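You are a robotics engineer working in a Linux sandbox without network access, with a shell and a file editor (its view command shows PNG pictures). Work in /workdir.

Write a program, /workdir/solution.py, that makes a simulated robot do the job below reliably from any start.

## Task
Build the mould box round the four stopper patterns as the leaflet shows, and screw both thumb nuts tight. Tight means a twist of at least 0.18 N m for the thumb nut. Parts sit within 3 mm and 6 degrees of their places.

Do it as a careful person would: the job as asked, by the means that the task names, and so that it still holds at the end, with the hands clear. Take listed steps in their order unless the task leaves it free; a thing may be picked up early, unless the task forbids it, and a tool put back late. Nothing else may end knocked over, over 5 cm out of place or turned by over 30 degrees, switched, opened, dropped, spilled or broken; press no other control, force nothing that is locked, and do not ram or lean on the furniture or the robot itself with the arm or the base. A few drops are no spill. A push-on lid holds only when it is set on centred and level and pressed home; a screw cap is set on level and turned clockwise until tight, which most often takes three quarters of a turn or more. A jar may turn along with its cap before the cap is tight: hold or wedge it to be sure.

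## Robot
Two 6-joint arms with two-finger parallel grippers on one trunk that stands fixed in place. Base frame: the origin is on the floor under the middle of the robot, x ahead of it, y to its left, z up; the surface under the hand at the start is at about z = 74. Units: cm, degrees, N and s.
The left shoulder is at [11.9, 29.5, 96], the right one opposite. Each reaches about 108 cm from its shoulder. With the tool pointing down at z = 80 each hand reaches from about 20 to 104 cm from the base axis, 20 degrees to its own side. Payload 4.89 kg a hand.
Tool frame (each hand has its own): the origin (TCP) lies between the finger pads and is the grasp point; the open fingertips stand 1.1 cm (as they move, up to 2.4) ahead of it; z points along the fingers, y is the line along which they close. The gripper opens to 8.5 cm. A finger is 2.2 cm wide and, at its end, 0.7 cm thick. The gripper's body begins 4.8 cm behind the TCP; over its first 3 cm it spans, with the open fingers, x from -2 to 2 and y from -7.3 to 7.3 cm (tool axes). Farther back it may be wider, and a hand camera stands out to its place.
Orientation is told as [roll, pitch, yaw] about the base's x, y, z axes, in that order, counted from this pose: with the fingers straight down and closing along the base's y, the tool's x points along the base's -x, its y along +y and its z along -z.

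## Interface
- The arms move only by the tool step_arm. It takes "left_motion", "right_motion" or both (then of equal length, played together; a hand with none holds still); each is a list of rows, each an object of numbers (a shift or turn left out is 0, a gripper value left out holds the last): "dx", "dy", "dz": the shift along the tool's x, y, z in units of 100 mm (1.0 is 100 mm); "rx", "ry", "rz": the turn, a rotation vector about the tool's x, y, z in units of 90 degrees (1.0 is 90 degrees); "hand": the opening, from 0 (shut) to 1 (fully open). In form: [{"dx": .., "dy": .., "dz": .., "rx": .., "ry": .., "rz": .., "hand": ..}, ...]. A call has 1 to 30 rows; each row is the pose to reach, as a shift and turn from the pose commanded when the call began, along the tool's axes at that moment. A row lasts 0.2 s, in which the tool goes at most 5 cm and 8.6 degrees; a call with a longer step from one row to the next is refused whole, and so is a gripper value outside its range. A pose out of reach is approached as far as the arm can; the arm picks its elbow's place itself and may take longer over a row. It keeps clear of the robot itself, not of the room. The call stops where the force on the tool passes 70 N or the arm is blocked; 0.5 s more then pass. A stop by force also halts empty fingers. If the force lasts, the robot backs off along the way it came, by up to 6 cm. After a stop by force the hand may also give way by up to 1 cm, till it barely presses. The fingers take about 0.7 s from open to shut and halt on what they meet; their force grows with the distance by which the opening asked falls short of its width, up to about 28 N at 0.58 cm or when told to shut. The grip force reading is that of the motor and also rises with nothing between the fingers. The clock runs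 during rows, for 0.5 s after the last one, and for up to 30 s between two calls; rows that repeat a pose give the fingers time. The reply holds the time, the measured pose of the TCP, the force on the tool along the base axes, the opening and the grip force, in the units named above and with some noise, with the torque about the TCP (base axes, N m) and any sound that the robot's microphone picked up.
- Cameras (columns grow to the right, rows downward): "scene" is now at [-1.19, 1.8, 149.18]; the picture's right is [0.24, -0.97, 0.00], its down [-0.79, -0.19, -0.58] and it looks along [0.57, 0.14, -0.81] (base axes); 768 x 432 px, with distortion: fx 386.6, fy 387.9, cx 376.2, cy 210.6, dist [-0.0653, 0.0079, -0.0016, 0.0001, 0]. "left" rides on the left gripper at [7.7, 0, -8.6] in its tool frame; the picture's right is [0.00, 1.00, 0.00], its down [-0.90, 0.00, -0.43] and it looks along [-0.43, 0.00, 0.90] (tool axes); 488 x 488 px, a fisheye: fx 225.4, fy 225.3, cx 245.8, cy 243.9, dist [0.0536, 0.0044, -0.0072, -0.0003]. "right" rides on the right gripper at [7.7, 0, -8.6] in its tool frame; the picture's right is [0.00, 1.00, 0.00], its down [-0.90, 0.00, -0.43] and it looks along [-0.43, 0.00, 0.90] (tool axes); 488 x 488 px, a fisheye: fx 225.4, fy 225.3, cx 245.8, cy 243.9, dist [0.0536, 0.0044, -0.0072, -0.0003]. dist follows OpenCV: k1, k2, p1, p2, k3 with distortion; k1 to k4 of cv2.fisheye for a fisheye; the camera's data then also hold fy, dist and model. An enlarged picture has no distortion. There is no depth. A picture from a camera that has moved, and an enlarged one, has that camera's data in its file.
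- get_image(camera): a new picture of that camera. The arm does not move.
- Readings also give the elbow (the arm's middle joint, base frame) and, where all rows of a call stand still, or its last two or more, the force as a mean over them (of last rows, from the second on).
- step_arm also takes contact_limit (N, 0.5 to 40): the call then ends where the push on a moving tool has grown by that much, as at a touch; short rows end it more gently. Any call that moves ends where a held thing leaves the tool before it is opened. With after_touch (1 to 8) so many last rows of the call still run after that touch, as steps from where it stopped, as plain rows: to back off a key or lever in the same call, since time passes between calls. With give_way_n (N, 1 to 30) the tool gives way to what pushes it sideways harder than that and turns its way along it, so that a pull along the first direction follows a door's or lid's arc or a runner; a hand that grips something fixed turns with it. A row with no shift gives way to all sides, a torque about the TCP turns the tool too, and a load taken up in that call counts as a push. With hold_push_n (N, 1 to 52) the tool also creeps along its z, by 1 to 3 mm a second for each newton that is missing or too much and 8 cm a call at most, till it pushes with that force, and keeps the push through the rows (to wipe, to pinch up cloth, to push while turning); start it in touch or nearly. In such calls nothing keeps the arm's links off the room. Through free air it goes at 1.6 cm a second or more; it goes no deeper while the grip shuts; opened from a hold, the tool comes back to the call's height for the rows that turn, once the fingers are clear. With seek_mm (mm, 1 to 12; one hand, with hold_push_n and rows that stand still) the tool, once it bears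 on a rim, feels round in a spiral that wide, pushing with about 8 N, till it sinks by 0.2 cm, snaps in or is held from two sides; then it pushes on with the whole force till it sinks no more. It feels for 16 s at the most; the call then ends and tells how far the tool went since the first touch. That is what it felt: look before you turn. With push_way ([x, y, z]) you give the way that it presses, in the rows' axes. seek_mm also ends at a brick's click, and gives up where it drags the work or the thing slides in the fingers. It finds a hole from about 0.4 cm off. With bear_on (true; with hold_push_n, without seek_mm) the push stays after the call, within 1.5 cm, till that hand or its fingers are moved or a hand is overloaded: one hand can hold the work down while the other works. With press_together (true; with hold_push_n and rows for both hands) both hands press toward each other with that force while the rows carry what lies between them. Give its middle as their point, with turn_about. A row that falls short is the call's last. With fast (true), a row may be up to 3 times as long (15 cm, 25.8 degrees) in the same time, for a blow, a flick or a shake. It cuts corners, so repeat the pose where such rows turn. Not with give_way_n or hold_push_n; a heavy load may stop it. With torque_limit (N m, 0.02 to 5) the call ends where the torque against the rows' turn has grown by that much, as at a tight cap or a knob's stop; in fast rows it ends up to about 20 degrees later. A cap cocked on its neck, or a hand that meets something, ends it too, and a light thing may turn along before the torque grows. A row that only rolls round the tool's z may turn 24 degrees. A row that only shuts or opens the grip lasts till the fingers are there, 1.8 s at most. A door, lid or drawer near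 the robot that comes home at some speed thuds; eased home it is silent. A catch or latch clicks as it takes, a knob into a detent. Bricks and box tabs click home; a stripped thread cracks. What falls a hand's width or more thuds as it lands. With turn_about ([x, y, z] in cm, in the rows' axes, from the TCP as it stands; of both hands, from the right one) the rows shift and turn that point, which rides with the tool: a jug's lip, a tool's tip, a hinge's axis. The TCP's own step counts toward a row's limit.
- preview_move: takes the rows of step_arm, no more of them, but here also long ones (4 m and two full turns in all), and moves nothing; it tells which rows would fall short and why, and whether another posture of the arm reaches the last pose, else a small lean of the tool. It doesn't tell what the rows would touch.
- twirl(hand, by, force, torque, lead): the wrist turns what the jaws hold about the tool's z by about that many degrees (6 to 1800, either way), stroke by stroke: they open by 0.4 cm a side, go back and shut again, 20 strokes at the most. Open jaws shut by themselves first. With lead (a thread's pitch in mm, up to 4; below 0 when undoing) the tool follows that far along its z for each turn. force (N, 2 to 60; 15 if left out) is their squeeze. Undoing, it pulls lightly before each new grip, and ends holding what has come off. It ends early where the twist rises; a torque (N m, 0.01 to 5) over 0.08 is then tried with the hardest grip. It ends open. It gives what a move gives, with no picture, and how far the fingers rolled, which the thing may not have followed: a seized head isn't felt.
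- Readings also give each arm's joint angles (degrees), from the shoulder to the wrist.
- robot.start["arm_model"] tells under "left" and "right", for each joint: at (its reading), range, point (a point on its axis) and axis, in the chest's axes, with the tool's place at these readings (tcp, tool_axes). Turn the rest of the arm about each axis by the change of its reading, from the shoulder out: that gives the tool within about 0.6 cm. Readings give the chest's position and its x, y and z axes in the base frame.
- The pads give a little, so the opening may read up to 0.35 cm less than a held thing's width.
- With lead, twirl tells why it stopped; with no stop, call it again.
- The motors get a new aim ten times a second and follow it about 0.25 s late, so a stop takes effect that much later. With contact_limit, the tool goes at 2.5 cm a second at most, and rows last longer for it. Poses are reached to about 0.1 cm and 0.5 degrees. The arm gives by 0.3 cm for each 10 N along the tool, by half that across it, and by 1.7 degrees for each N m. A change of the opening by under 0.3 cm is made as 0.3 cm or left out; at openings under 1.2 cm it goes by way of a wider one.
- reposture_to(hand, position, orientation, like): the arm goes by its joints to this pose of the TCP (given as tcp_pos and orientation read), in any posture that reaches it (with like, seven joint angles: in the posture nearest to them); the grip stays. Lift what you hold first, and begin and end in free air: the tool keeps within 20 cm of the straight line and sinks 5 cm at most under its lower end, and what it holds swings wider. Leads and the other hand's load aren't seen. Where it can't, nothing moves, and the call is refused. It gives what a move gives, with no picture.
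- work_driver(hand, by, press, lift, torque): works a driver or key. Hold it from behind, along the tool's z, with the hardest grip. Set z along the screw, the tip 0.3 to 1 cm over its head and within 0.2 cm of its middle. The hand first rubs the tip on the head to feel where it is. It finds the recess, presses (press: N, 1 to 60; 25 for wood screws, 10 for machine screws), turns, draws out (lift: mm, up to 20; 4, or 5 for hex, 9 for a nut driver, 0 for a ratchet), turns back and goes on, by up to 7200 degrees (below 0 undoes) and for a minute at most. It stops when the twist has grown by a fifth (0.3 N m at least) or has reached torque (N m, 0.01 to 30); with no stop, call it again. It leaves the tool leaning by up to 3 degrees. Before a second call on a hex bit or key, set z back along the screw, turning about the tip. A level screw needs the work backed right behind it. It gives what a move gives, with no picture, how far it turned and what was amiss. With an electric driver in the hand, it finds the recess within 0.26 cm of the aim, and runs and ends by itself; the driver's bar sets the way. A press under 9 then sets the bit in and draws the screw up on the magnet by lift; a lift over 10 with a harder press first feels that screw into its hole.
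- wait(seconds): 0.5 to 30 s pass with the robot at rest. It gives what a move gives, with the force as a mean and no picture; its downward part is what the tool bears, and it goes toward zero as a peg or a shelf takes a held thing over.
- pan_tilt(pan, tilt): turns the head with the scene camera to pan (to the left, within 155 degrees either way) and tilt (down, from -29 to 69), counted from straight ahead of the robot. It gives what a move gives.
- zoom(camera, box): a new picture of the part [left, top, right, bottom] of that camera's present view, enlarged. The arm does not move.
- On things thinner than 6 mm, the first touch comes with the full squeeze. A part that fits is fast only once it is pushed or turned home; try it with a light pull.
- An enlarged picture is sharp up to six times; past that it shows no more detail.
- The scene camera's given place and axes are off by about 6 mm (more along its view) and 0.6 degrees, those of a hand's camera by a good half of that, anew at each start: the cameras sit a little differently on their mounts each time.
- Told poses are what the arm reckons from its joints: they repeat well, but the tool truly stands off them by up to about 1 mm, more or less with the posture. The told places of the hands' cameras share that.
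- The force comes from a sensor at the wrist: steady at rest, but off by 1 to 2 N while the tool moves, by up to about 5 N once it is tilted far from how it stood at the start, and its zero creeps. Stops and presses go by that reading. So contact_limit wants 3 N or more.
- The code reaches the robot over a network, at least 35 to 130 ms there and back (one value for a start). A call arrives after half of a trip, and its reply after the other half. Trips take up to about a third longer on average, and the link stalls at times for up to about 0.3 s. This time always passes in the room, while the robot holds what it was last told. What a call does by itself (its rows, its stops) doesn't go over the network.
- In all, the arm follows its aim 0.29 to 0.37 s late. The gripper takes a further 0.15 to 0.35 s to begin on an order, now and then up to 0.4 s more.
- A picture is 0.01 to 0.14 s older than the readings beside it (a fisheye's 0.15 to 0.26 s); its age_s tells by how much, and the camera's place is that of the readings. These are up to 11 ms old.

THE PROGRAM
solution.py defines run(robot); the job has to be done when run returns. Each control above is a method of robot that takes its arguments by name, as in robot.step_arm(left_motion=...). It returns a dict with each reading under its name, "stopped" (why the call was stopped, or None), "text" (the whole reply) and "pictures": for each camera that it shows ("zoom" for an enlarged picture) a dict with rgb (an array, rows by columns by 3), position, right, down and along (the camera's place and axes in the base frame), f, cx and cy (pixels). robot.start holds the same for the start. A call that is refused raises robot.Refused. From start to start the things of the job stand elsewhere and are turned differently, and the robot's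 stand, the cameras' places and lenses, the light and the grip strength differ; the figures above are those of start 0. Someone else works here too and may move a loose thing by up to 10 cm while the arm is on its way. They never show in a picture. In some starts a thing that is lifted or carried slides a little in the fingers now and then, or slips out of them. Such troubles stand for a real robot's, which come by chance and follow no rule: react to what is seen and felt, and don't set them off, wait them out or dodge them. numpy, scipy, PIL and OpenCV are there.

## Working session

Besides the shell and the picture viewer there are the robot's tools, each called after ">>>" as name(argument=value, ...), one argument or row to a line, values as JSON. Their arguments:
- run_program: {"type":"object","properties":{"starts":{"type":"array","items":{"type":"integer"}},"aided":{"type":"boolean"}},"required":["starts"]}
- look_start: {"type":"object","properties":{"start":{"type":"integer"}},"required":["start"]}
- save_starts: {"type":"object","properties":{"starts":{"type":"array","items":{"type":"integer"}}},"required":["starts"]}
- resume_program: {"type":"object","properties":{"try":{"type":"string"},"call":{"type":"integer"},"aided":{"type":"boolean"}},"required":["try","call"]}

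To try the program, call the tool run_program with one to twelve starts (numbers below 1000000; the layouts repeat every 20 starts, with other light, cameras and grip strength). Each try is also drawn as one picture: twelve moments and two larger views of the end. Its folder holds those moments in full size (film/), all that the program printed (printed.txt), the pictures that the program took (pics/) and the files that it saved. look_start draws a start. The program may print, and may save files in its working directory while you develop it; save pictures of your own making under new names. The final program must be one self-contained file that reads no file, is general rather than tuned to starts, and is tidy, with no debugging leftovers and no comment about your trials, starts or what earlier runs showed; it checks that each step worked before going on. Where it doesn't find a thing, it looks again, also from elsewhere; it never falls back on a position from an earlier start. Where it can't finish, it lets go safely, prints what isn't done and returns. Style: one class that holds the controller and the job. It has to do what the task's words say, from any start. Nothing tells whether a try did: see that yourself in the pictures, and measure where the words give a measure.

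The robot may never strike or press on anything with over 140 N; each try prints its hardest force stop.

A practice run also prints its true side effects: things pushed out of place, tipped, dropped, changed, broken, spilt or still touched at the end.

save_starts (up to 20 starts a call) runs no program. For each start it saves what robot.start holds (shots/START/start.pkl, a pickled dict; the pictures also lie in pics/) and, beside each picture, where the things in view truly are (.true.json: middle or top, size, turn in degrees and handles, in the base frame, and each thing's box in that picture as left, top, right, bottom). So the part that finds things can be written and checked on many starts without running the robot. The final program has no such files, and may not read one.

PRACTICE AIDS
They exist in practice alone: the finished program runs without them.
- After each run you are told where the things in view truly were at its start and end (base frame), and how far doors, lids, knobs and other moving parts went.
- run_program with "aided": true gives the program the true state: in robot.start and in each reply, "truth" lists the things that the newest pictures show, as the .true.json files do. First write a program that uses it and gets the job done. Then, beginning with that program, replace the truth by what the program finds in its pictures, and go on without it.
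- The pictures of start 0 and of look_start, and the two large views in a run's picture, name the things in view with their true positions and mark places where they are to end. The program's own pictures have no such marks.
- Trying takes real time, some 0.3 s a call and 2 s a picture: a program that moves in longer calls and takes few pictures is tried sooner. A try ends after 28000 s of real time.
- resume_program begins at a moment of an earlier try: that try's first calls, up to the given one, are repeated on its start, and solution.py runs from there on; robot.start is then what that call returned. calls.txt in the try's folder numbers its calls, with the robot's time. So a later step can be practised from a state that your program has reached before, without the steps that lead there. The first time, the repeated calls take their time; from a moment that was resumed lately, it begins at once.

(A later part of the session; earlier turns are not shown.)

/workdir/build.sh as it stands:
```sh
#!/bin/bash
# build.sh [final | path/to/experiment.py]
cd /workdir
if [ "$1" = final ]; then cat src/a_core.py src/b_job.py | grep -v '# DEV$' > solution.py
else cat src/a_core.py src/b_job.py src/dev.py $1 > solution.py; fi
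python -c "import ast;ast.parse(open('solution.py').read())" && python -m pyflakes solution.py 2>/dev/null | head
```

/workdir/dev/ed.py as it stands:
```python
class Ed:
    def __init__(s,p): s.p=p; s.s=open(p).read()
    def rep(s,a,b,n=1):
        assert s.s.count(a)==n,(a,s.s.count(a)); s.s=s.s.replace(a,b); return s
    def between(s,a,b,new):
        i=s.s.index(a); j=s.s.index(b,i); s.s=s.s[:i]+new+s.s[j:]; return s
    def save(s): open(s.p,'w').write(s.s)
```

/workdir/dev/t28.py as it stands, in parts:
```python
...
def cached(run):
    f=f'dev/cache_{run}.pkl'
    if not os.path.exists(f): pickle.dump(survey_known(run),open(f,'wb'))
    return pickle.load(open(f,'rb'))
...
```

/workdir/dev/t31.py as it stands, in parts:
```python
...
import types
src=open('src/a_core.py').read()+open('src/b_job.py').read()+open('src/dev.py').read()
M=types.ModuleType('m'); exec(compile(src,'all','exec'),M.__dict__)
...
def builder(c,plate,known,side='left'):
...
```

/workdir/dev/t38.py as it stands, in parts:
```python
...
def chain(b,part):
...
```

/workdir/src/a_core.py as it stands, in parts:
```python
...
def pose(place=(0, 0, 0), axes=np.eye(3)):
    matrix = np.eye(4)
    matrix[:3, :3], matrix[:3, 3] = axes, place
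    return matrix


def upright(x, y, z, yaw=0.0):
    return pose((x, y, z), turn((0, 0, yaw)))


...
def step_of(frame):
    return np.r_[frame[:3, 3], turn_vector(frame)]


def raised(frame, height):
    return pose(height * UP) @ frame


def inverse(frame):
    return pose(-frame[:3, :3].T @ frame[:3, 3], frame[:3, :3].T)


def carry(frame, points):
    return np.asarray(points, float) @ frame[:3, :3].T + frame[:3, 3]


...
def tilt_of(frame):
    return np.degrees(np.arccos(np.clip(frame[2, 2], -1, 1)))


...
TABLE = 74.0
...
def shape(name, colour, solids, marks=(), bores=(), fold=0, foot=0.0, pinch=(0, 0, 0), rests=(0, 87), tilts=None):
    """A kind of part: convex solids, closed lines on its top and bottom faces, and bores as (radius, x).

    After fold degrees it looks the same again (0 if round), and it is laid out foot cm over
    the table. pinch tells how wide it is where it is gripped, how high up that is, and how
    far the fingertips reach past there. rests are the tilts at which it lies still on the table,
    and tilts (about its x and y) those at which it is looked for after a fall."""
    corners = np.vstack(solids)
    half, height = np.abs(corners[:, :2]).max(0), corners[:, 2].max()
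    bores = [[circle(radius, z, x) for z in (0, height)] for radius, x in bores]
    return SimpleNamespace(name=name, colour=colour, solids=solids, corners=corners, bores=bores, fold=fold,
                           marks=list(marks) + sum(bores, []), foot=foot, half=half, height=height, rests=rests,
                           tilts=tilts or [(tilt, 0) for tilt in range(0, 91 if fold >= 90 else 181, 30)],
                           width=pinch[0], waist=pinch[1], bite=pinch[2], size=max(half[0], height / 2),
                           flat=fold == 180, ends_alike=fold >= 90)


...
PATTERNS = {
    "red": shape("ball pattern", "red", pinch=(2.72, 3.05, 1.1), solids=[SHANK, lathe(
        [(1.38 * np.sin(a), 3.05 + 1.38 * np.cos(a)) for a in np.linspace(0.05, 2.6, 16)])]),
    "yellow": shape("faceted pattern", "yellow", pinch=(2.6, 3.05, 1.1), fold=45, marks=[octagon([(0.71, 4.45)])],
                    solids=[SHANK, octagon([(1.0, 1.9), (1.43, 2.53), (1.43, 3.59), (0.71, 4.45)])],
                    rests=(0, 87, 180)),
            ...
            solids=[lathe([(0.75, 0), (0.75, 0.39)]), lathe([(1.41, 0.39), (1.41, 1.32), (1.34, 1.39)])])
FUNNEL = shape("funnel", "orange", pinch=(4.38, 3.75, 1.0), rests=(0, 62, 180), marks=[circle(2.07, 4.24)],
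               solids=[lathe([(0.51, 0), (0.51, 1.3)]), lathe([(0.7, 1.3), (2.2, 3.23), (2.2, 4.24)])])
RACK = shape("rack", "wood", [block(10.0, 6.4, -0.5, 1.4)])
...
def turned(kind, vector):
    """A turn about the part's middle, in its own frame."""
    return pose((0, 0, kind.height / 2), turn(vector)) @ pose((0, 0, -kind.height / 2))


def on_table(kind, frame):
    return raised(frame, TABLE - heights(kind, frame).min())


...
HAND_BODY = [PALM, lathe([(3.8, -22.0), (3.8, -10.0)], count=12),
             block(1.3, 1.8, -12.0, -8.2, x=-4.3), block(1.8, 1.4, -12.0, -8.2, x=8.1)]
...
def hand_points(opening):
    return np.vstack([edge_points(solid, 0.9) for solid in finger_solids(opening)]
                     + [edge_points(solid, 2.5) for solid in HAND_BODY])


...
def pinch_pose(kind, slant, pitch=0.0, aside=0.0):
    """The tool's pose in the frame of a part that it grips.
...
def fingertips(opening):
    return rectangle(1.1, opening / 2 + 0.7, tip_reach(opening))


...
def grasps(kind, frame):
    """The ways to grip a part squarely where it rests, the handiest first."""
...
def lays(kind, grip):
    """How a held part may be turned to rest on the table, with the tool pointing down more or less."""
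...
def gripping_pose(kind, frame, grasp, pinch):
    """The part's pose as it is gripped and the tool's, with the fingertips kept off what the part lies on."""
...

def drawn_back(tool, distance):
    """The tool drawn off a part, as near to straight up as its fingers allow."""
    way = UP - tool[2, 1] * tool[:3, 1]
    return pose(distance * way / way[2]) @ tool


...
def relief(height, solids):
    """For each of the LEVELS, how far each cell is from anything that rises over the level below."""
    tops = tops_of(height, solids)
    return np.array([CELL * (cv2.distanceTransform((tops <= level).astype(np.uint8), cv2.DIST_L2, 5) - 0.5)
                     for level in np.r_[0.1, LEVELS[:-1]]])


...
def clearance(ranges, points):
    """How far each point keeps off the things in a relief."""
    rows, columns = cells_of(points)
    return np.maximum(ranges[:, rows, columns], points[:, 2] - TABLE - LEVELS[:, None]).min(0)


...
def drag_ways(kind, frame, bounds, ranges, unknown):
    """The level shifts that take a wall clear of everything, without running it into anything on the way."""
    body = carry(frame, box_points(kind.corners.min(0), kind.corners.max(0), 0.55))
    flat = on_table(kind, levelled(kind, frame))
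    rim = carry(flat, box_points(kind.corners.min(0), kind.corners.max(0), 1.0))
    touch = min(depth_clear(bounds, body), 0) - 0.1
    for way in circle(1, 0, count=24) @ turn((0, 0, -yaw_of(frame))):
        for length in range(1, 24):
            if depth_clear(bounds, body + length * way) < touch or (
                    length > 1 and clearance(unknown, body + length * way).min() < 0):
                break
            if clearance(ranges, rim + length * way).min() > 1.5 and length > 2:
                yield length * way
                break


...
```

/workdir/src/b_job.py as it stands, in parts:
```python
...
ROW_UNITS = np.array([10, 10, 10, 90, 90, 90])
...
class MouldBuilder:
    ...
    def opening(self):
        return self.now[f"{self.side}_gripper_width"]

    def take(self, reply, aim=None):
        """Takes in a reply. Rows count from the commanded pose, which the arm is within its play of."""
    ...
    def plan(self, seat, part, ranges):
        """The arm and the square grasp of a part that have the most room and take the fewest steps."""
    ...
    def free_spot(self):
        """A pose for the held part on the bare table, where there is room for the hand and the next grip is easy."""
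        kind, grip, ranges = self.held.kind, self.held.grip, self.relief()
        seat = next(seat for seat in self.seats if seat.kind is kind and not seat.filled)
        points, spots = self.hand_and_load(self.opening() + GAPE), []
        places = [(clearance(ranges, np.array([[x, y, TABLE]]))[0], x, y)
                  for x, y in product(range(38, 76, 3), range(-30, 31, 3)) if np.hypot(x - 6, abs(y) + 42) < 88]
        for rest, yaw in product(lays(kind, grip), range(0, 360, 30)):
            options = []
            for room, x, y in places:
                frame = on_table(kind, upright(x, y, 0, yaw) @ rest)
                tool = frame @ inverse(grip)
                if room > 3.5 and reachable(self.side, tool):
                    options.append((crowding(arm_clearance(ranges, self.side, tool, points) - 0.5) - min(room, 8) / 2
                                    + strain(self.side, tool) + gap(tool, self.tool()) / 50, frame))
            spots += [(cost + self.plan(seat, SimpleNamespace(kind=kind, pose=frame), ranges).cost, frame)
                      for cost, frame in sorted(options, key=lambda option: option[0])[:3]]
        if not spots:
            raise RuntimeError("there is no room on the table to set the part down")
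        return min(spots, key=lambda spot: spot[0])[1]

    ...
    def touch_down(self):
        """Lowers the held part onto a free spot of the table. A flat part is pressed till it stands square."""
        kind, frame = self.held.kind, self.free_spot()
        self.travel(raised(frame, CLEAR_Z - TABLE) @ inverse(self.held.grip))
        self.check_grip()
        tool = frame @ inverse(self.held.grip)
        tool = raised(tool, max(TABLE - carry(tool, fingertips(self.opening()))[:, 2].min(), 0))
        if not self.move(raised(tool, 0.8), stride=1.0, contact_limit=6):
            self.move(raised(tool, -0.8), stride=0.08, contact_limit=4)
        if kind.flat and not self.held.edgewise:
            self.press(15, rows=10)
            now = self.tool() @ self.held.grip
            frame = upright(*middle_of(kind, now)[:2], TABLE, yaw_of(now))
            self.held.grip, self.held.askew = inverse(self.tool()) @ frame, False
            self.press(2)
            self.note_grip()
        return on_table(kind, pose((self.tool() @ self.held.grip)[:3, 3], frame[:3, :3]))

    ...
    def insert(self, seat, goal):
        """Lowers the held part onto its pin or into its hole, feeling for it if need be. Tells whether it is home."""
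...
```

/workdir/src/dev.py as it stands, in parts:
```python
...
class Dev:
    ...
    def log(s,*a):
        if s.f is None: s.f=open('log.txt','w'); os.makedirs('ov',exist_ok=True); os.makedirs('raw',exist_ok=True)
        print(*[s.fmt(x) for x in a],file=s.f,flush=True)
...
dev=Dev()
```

```bash
cd /workdir && python - <<'E'
import sys; sys.path.insert(0,'dev')
from ed import Ed
e=Ed('src/a_core.py')
e.rep('''def drawn_back(tool, distance):''','''def off_table(tool, opening):
    """The tool's pose, raised as far as its fingertips would be in the table."""
    return raised(tool, max(TABLE - carry(tool, fingertips(opening))[:, 2].min(), 0))


def drawn_back(tool, distance):''')
e.rep("if clearance(ranges, rim + length * way).min() > 1.5 and length > 2:","if clearance(ranges, rim + length * way).min() > 2.3 and length > 2:")
e.save()
e=Ed('src/b_job.py')
e.rep('''                tool = frame @ inverse(grip)
                if room > 3.5''','''                tool = off_table(frame @ inverse(grip), self.opening())
                if room > 3.5''')
e.rep('''        tool = frame @ inverse(self.held.grip)
        tool = raised(tool, max(TABLE - carry(tool, fingertips(self.opening()))[:, 2].min(), 0))
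''','''        tool = off_table(frame @ inverse(self.held.grip), self.opening())
''')
e.rep("spots += [(cost + self.plan(seat, SimpleNamespace(kind=kind, pose=frame), ranges).cost, frame)","spots += [(cost + 1.5 * self.plan(seat, SimpleNamespace(kind=kind, pose=frame), ranges).cost, frame)")
e.save()
E
timeout 560 python dev/t38.py 7:365 14:263 19:184 3:188 7:173
cat > dev/t39.py <<'E'
from t38 import *
rng=np.random.default_rng(1)
run='013_start13'; c=cached(run)
A=RACK.corners; B=c['rack'][0]; R_,e_=Rotation.align_vectors(B-B.mean(0),A-A.mean(0))
known=[(KINDS[n],T) for n,T in c['parts']]+[(RACK,pose(B.mean(0)-R_.apply(A.mean(0)),R_.as_matrix()))]
for k in M.LOOSE_KINDS+list(M.WALLS):
    for tilt in k.rests:
        b=builder(c,c['plate'],known)
        T=M.on_table(k,upright(rng.uniform(38,45),rng.uniform(-30,30),0,rng.uniform(0,360))@M.turned(k,(tilt,0,0)))
        print(k.name,tilt,chain(b,SimpleNamespace(kind=k,pose=T)),flush=True)
E
timeout 400 python dev/t39.py
```

```text
7:365 thumb nut [l [58. 11.] t180 s0 ROUGH w2.7 r0.1 c12 6s] 2s [l [68. 12.] t180 s-45  r3.5 c23 0s] 2s [l [74. 12.] t90 s-45  r3.8 c11 0s] 2s [l [74. 12.] t0 s0  r4.7 c0 D 0s]
14:263 long wall [l [54. 28.] t128 s0 DRAG r1.4 c6 4s] [l [44. 28.] t90 s0 edge r0.5 c20 D 0s]
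19:184 long wall [l [45. 55.] t90 s0 DRAG r2.1 c5 1s] [l [43. 58.] t90 s0 edge r1.1 c15 D 0s]
3:188 long wall [l [60. 28.] t90 s0 DRAG r1.3 c8 1s] [r [41. 25.] t90 s0 edge r5.0 c14 D 0s]
7:173 long wall [l [56. 19.] t64 s0 ROUGH w6.0 r0.7 c11 2s] 1s [l [47. 30.] t90 s0 edge r2.2 c13 D 0s]
clamp bar 0 [l [42. 27.] t0 s0  r2.9 c1 D 0s]
clamp bar 90 [r [ 45. -11.] t90 s0 edge r2.6 c13 D 0s]
funnel 0 [l [44. -5.] t0 s0  r4.9 c0 D 0s]
funnel 62 [l [38. 15.] t62 s-15  r2.0 c3 D 0s]
funnel 180 [l [40. 17.] t180 s-45  r2.8 c23 0s] 2s [l [38. 18.] t180 s-45  r2.7 c23 0s] 2s [l [38. 18.] t180 s-45  r2.7 c23 0s] 2s [l [38. 18.] t180 s-45  r2.7 c23 0s] 2s [l [38. 18.] t180 s-45  r2.7 c23 0s] 2s [l [38. 18.] t180 s-45  r2.7 c23 0s] 2s
ball pattern 0 [r [ 41. -22.] t0 s0  r3.9 c0 D 0s]
ball pattern 87 [r [ 39. -14.] t87 s0  r2.3 c18 0s] 1s [r [ 38. -15.] t87 s-45  r2.6 c11 0s] 2s [r [ 41. -15.] t0 s0  r3.9 c0 D 0s]
faceted pattern 0 [l [40. -1.] t0 s0  r4.4 c0 D 0s]
faceted pattern 87 [r [45. 13.] t87 s-45  r1.8 c12 0s] 1s [r [41.  0.] t0 s0  r4.7 c0 D 0s]
faceted pattern 180 [r [ 40. -20.] t180 s-45  r3.7 c23 0s] 2s [r [ 41. -21.] t180 s-45  r3.7 c23 0s] 2s [r [ 41. -21.] t180 s-45  r3.7 c23 0s] 2s [r [ 41. -21.] t180 s-45  r3.7 c23 0s] 2s [r [ 41. -21.] t180 s-45  r3.7 c23 0s] 2s [r [ 41. -21.] t180 s-45  r3.7 c23 0s] 2s
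pointed pattern 0 [r [ 42. -23.] t0 s0  r3.6 c1 D 0s]
pointed pattern 87 [l [43.  7.] t87 s-45  r3.4 c11 0s] 2s [l [41.  3.] t0 s0  r3.6 c0 D 0s]
drum pattern 0 [l [38.  2.] t0 s0  r3.7 c0 D 0s]
drum pattern 87 [l [38.  8.] t87 s0  r2.3 c18 0s] 1s [l [38.  6.] t87 s-45  r3.7 c11 0s] 2s [l [41.  3.] t0 s0  r3.7 c0 D 0s]
drum pattern 180 [r [ 42. -14.] t180 s-45  r3.5 c23 0s] 3s [r [ 41. -15.] t180 s-45  r3.5 c23 0s] 2s [r [ 41. -15.] t180 s-45  r3.5 c23 0s] 2s [r [ 41. -15.] t180 s-45  r3.5 c23 0s] 2s [r [ 41. -15.] t180 s-45  r3.5 c23 0s] 2s [r [ 41. -15.] t180 s-45  r3.5 c23 0s] 2s
thumb nut 0 [r [42.  1.] t0 s0  r4.1 c0 D 0s]
thumb nut 90 [l [39. 19.] t90 s0  r2.8 c18 0s] 1s [l [41. 21.] t90 s-45  r4.1 c11 0s] 2s [l [41. 21.] t0 s0  r2.9 c0 D 0s]
thumb nut 180 [r [ 44. -19.] t180 s-45  r3.5 c23 0s] 2s [r [ 47. -15.] t90 s-45  r4.1 c11 0s] 2s [r [ 47. -15.] t0 s0  r5.8 c0 D 0s]
corner post 0 [l [ 39. -25.] t0 s0  r5.0 c2 D 0s]
corner post 90 [l [44. 23.] t90 s-45  r3.1 c11 0s] 1s [l [44. 18.] t0 s0  r3.5 c0 D 0s]
locating dome 0 [l [ 40. -30.] t0 s0  r4.1 c2 D 0s]
locating dome 90 [l [43. 20.] t90 s0  r3.8 c18 0s] 1s [l [41. 21.] t90 s-45  r3.0 c11 0s] 2s [l [44. 18.] t0 s0  r3.9 c0 D 0s]
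long wall 0 [l [40.  8.] t0 s0  r4.6 c0 D 0s]
long wall 90 [r [ 45. -21.] t90 s0 edge r1.5 c13 D 0s]
short wall 0 [r [44. -5.] t0 s0  r6.8 c0 D 0s]
short wall 90 [l [38. 10.] t90 s0 edge r1.5 c13 D 0s]
```

```bash
cd /workdir && cat > dev/t40.py <<'E'
from t38 import *
run='013_start13'; c=cached(run)
A=RACK.corners; B=c['rack'][0]; R_,e_=Rotation.align_vectors(B-B.mean(0),A-A.mean(0))
known=[(KINDS[n],T) for n,T in c['parts']]+[(RACK,pose(B.mean(0)-R_.apply(A.mean(0)),R_.as_matrix()))]
empty=M.relief(c['height']*0,[])
for k,tilt in ((M.PATTERNS['blue'],180),(M.PATTERNS['yellow'],180),(M.FUNNEL,180),(M.NUT,180),(M.NUT,90),(M.DOME,90),(M.PATTERNS['red'],87),(M.POST,90)):
  T=M.on_table(k,upright(45,-15,0,0)@M.turned(k,(tilt,0,0))); seen=set()
  for g in M.grasps(k,T):
    if abs(g.slant)!=45 or g.cost>M.grasps(k,T)[0].cost+1 or g.slant in seen: continue
    seen.add(g.slant)
    frame,tool=M.gripping_pose(k,T,g,M.pinch_pose(k,g.slant,g.pitch)); grip=inverse(tool)@frame
    pts=M.hand_points(round(g.opening)); low=lambda t:round(carry(t,pts)[pts[:,2]<-3,2].min()-74,2)
    print(k.name,tilt,g.slant,round(g.pitch),'low',low(tool),[(round(tilt_of(r)),low(M.off_table(M.on_table(k,r)@inverse(grip),g.width)),round((M.off_table(M.on_table(k,r)@inverse(grip),g.width)-M.on_table(k,r)@inverse(grip))[2,3],2)) for r in M.lays(k,grip)])
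E
python dev/t40.py
```

```text
drum pattern 180 -45 -180 low 3.5 [(87, np.float64(0.54), np.float64(0.69)), (180, np.float64(3.5), np.float64(0.0))]
drum pattern 180 45 -180 low 1.41 [(87, np.float64(3.12), np.float64(0.69)), (180, np.float64(1.41), np.float64(0.0))]
faceted pattern 180 -45 -180 low 3.7 [(87, np.float64(0.54), np.float64(0.73)), (180, np.float64(3.7), np.float64(0.0))]
faceted pattern 180 45 -180 low 1.6 [(87, np.float64(3.13), np.float64(0.73)), (180, np.float64(1.6), np.float64(0.0))]
funnel 180 -45 -180 low 3.38 [(180, np.float64(3.38), np.float64(0.0))]
funnel 180 45 -180 low 1.28 [(180, np.float64(1.28), np.float64(0.0))]
thumb nut 180 -45 -180 low 3.5 [(90, np.float64(1.25), np.float64(0.25)), (180, np.float64(3.5), np.float64(0.0))]
thumb nut 180 45 -180 low 1.4 [(90, np.float64(3.35), np.float64(0.25)), (180, np.float64(1.4), np.float64(0.0))]
thumb nut 90 45 -90 low 1.99 [(0, np.float64(3.35), np.float64(0.56)), (90, np.float64(1.99), np.float64(0.0))]
thumb nut 90 -45 90 low 4.09 [(0, np.float64(1.25), np.float64(0.56)), (90, np.float64(4.09), np.float64(0.0))]
locating dome 90 45 -90 low 1.44 [(0, np.float64(3.37), np.float64(0.49)), (90, np.float64(1.44), np.float64(0.0))]
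locating dome 90 -45 90 low 3.52 [(0, np.float64(1.29), np.float64(0.49)), (90, np.float64(3.52), np.float64(0.0))]
ball pattern 87 45 -87 low 1.57 [(0, np.float64(4.6), np.float64(0.0)), (87, np.float64(1.57), np.float64(0.0))]
ball pattern 87 -45 87 low 3.67 [(0, np.float64(3.0), np.float64(0.0)), (87, np.float64(3.67), np.float64(0.0))]
corner post 90 45 -90 low 1.42 [(0, np.float64(6.93), np.float64(0.0)), (90, np.float64(1.42), np.float64(0.0))]
corner post 90 -45 90 low 3.5 [(0, np.float64(4.85), np.float64(0.0)), (90, np.float64(3.5), np.float64(0.0))]
```

```bash
cd /workdir && python - <<'E'
import sys; sys.path.insert(0,'dev')
from ed import Ed
e=Ed('src/a_core.py')
e.rep('''    """The tool's pose, raised as far as its fingertips would be in the table."""
    return raised(tool, max(TABLE - carry(tool, fingertips(opening))[:, 2].min(), 0))
''','''    """The tool's pose, raised as far as it takes to keep its fingertips out of the table and its body well off it."""
    tips, body = (carry(tool, points)[:, 2].min() for points in (fingertips(opening), np.vstack(HAND_BODY)))
    return raised(tool, max(TABLE - tips, TABLE + 1.25 - body, 0))
''')
e.rep("rests=(0, 62, 180), marks","rests=(0, 62, 88, 180), marks")
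e.rep("rests are the tilts at which it lies still on the table,","rests are the tilts at which it may be laid on the table,")
e.save()
E
timeout 400 python dev/t39.py | grep -E "180|funnel"
cat > dev/x_drop.py <<'E'


import random
DROP_P={'locating dome':.3,'corner post':.3,'long wall':.5,'short wall':.5,'clamp bar':.7,'thumb nut':.5,'funnel':.8}
DROP_SEED=2
REPEATS=4
def experiment(b):
    rng=random.Random(int(1000*b.now['left_tcp_pos'][0]+b.now['right_tcp_pos'][1]*77)+DROP_SEED)
    st=SimpleNamespace(pending=None,last=-1)
    def hook(b):
        n=sum(x.filled for x in b.seats)
        if n!=st.last and tilt_of(b.work.pose)<5 and rng.random()<DROP_P.get(b.held.kind.name,.3): st.pending=0 if rng.random()<.2 else rng.randint(2,10)
        st.last=n
    dev.hook=hook; orig=b.step
    def step(shifts,opening=None,**options):
        if st.pending is None or not b.held:
            st.pending=None; return orig(shifts,opening,**options)
        if st.pending>=len(shifts): st.pending=len(shifts)-1
        k=st.pending; st.pending=None
        shifts=(shifts+[shifts[-1]]*2)[:min(k+2,30)] if k else [pose()]*3
        rows=[dict(zip(("dx","dy","dz","rx","ry","rz"),(step_of(s)/ROW_UNITS).tolist())) for s in shifts]
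        rows[k]['hand']=min((b.opening()+1.0)/8.5,1)
        reply=dict(b.robot.step_arm(**{f"{b.side}_motion":rows})); reply['stopped']='left the tool (dev)'
        dev.log('DROP',b.held.kind.name,'row',k,b.tool()[:3,3],np.array(reply[b.side+'_tcp_pos']))
        dev.step(b,reply,len(rows),options,b.aim[b.side]@shifts[-1])
        return b.take(reply)
    b.step=step
    b.run()
E
./build.sh dev/x_drop.py
```

```text
funnel 0 [l [44. -5.] t0 s0  r4.9 c0 D 0s]
funnel 62 [l [38. 15.] t62 s-15  r2.0 c3 D 0s]
funnel 88 [l [40. 17.] t88 s45  r0.8 c10 D 0s]
funnel 180 [r [ 41. -22.] t180 s-45  r3.4 c23 0s] 3s [r [ 41. -24.] t88 s-45  r4.4 c5 D 0s]
faceted pattern 180 [r [ 42. -23.] t180 s-45  r3.7 c23 0s] 2s [r [ 41. -24.] t87 s-45  r3.6 c11 0s] 1s [r [ 44. -27.] t0 s0  r5.9 c0 D 0s]
drum pattern 180 [l [42.  1.] t180 s-45  r2.1 c23 0s] 3s [l [41.  3.] t87 s-45  r3.7 c11 0s] 2s [l [41.  0.] t0 s0  r3.7 c0 D 0s]
thumb nut 180 [r [ 39. -25.] t180 s-45  r3.5 c23 0s] 2s [r [ 44. -27.] t90 s-45  r3.1 c11 0s] 2s [r [ 44. -27.] t0 s0  r5.8 c0 D 0s]
```

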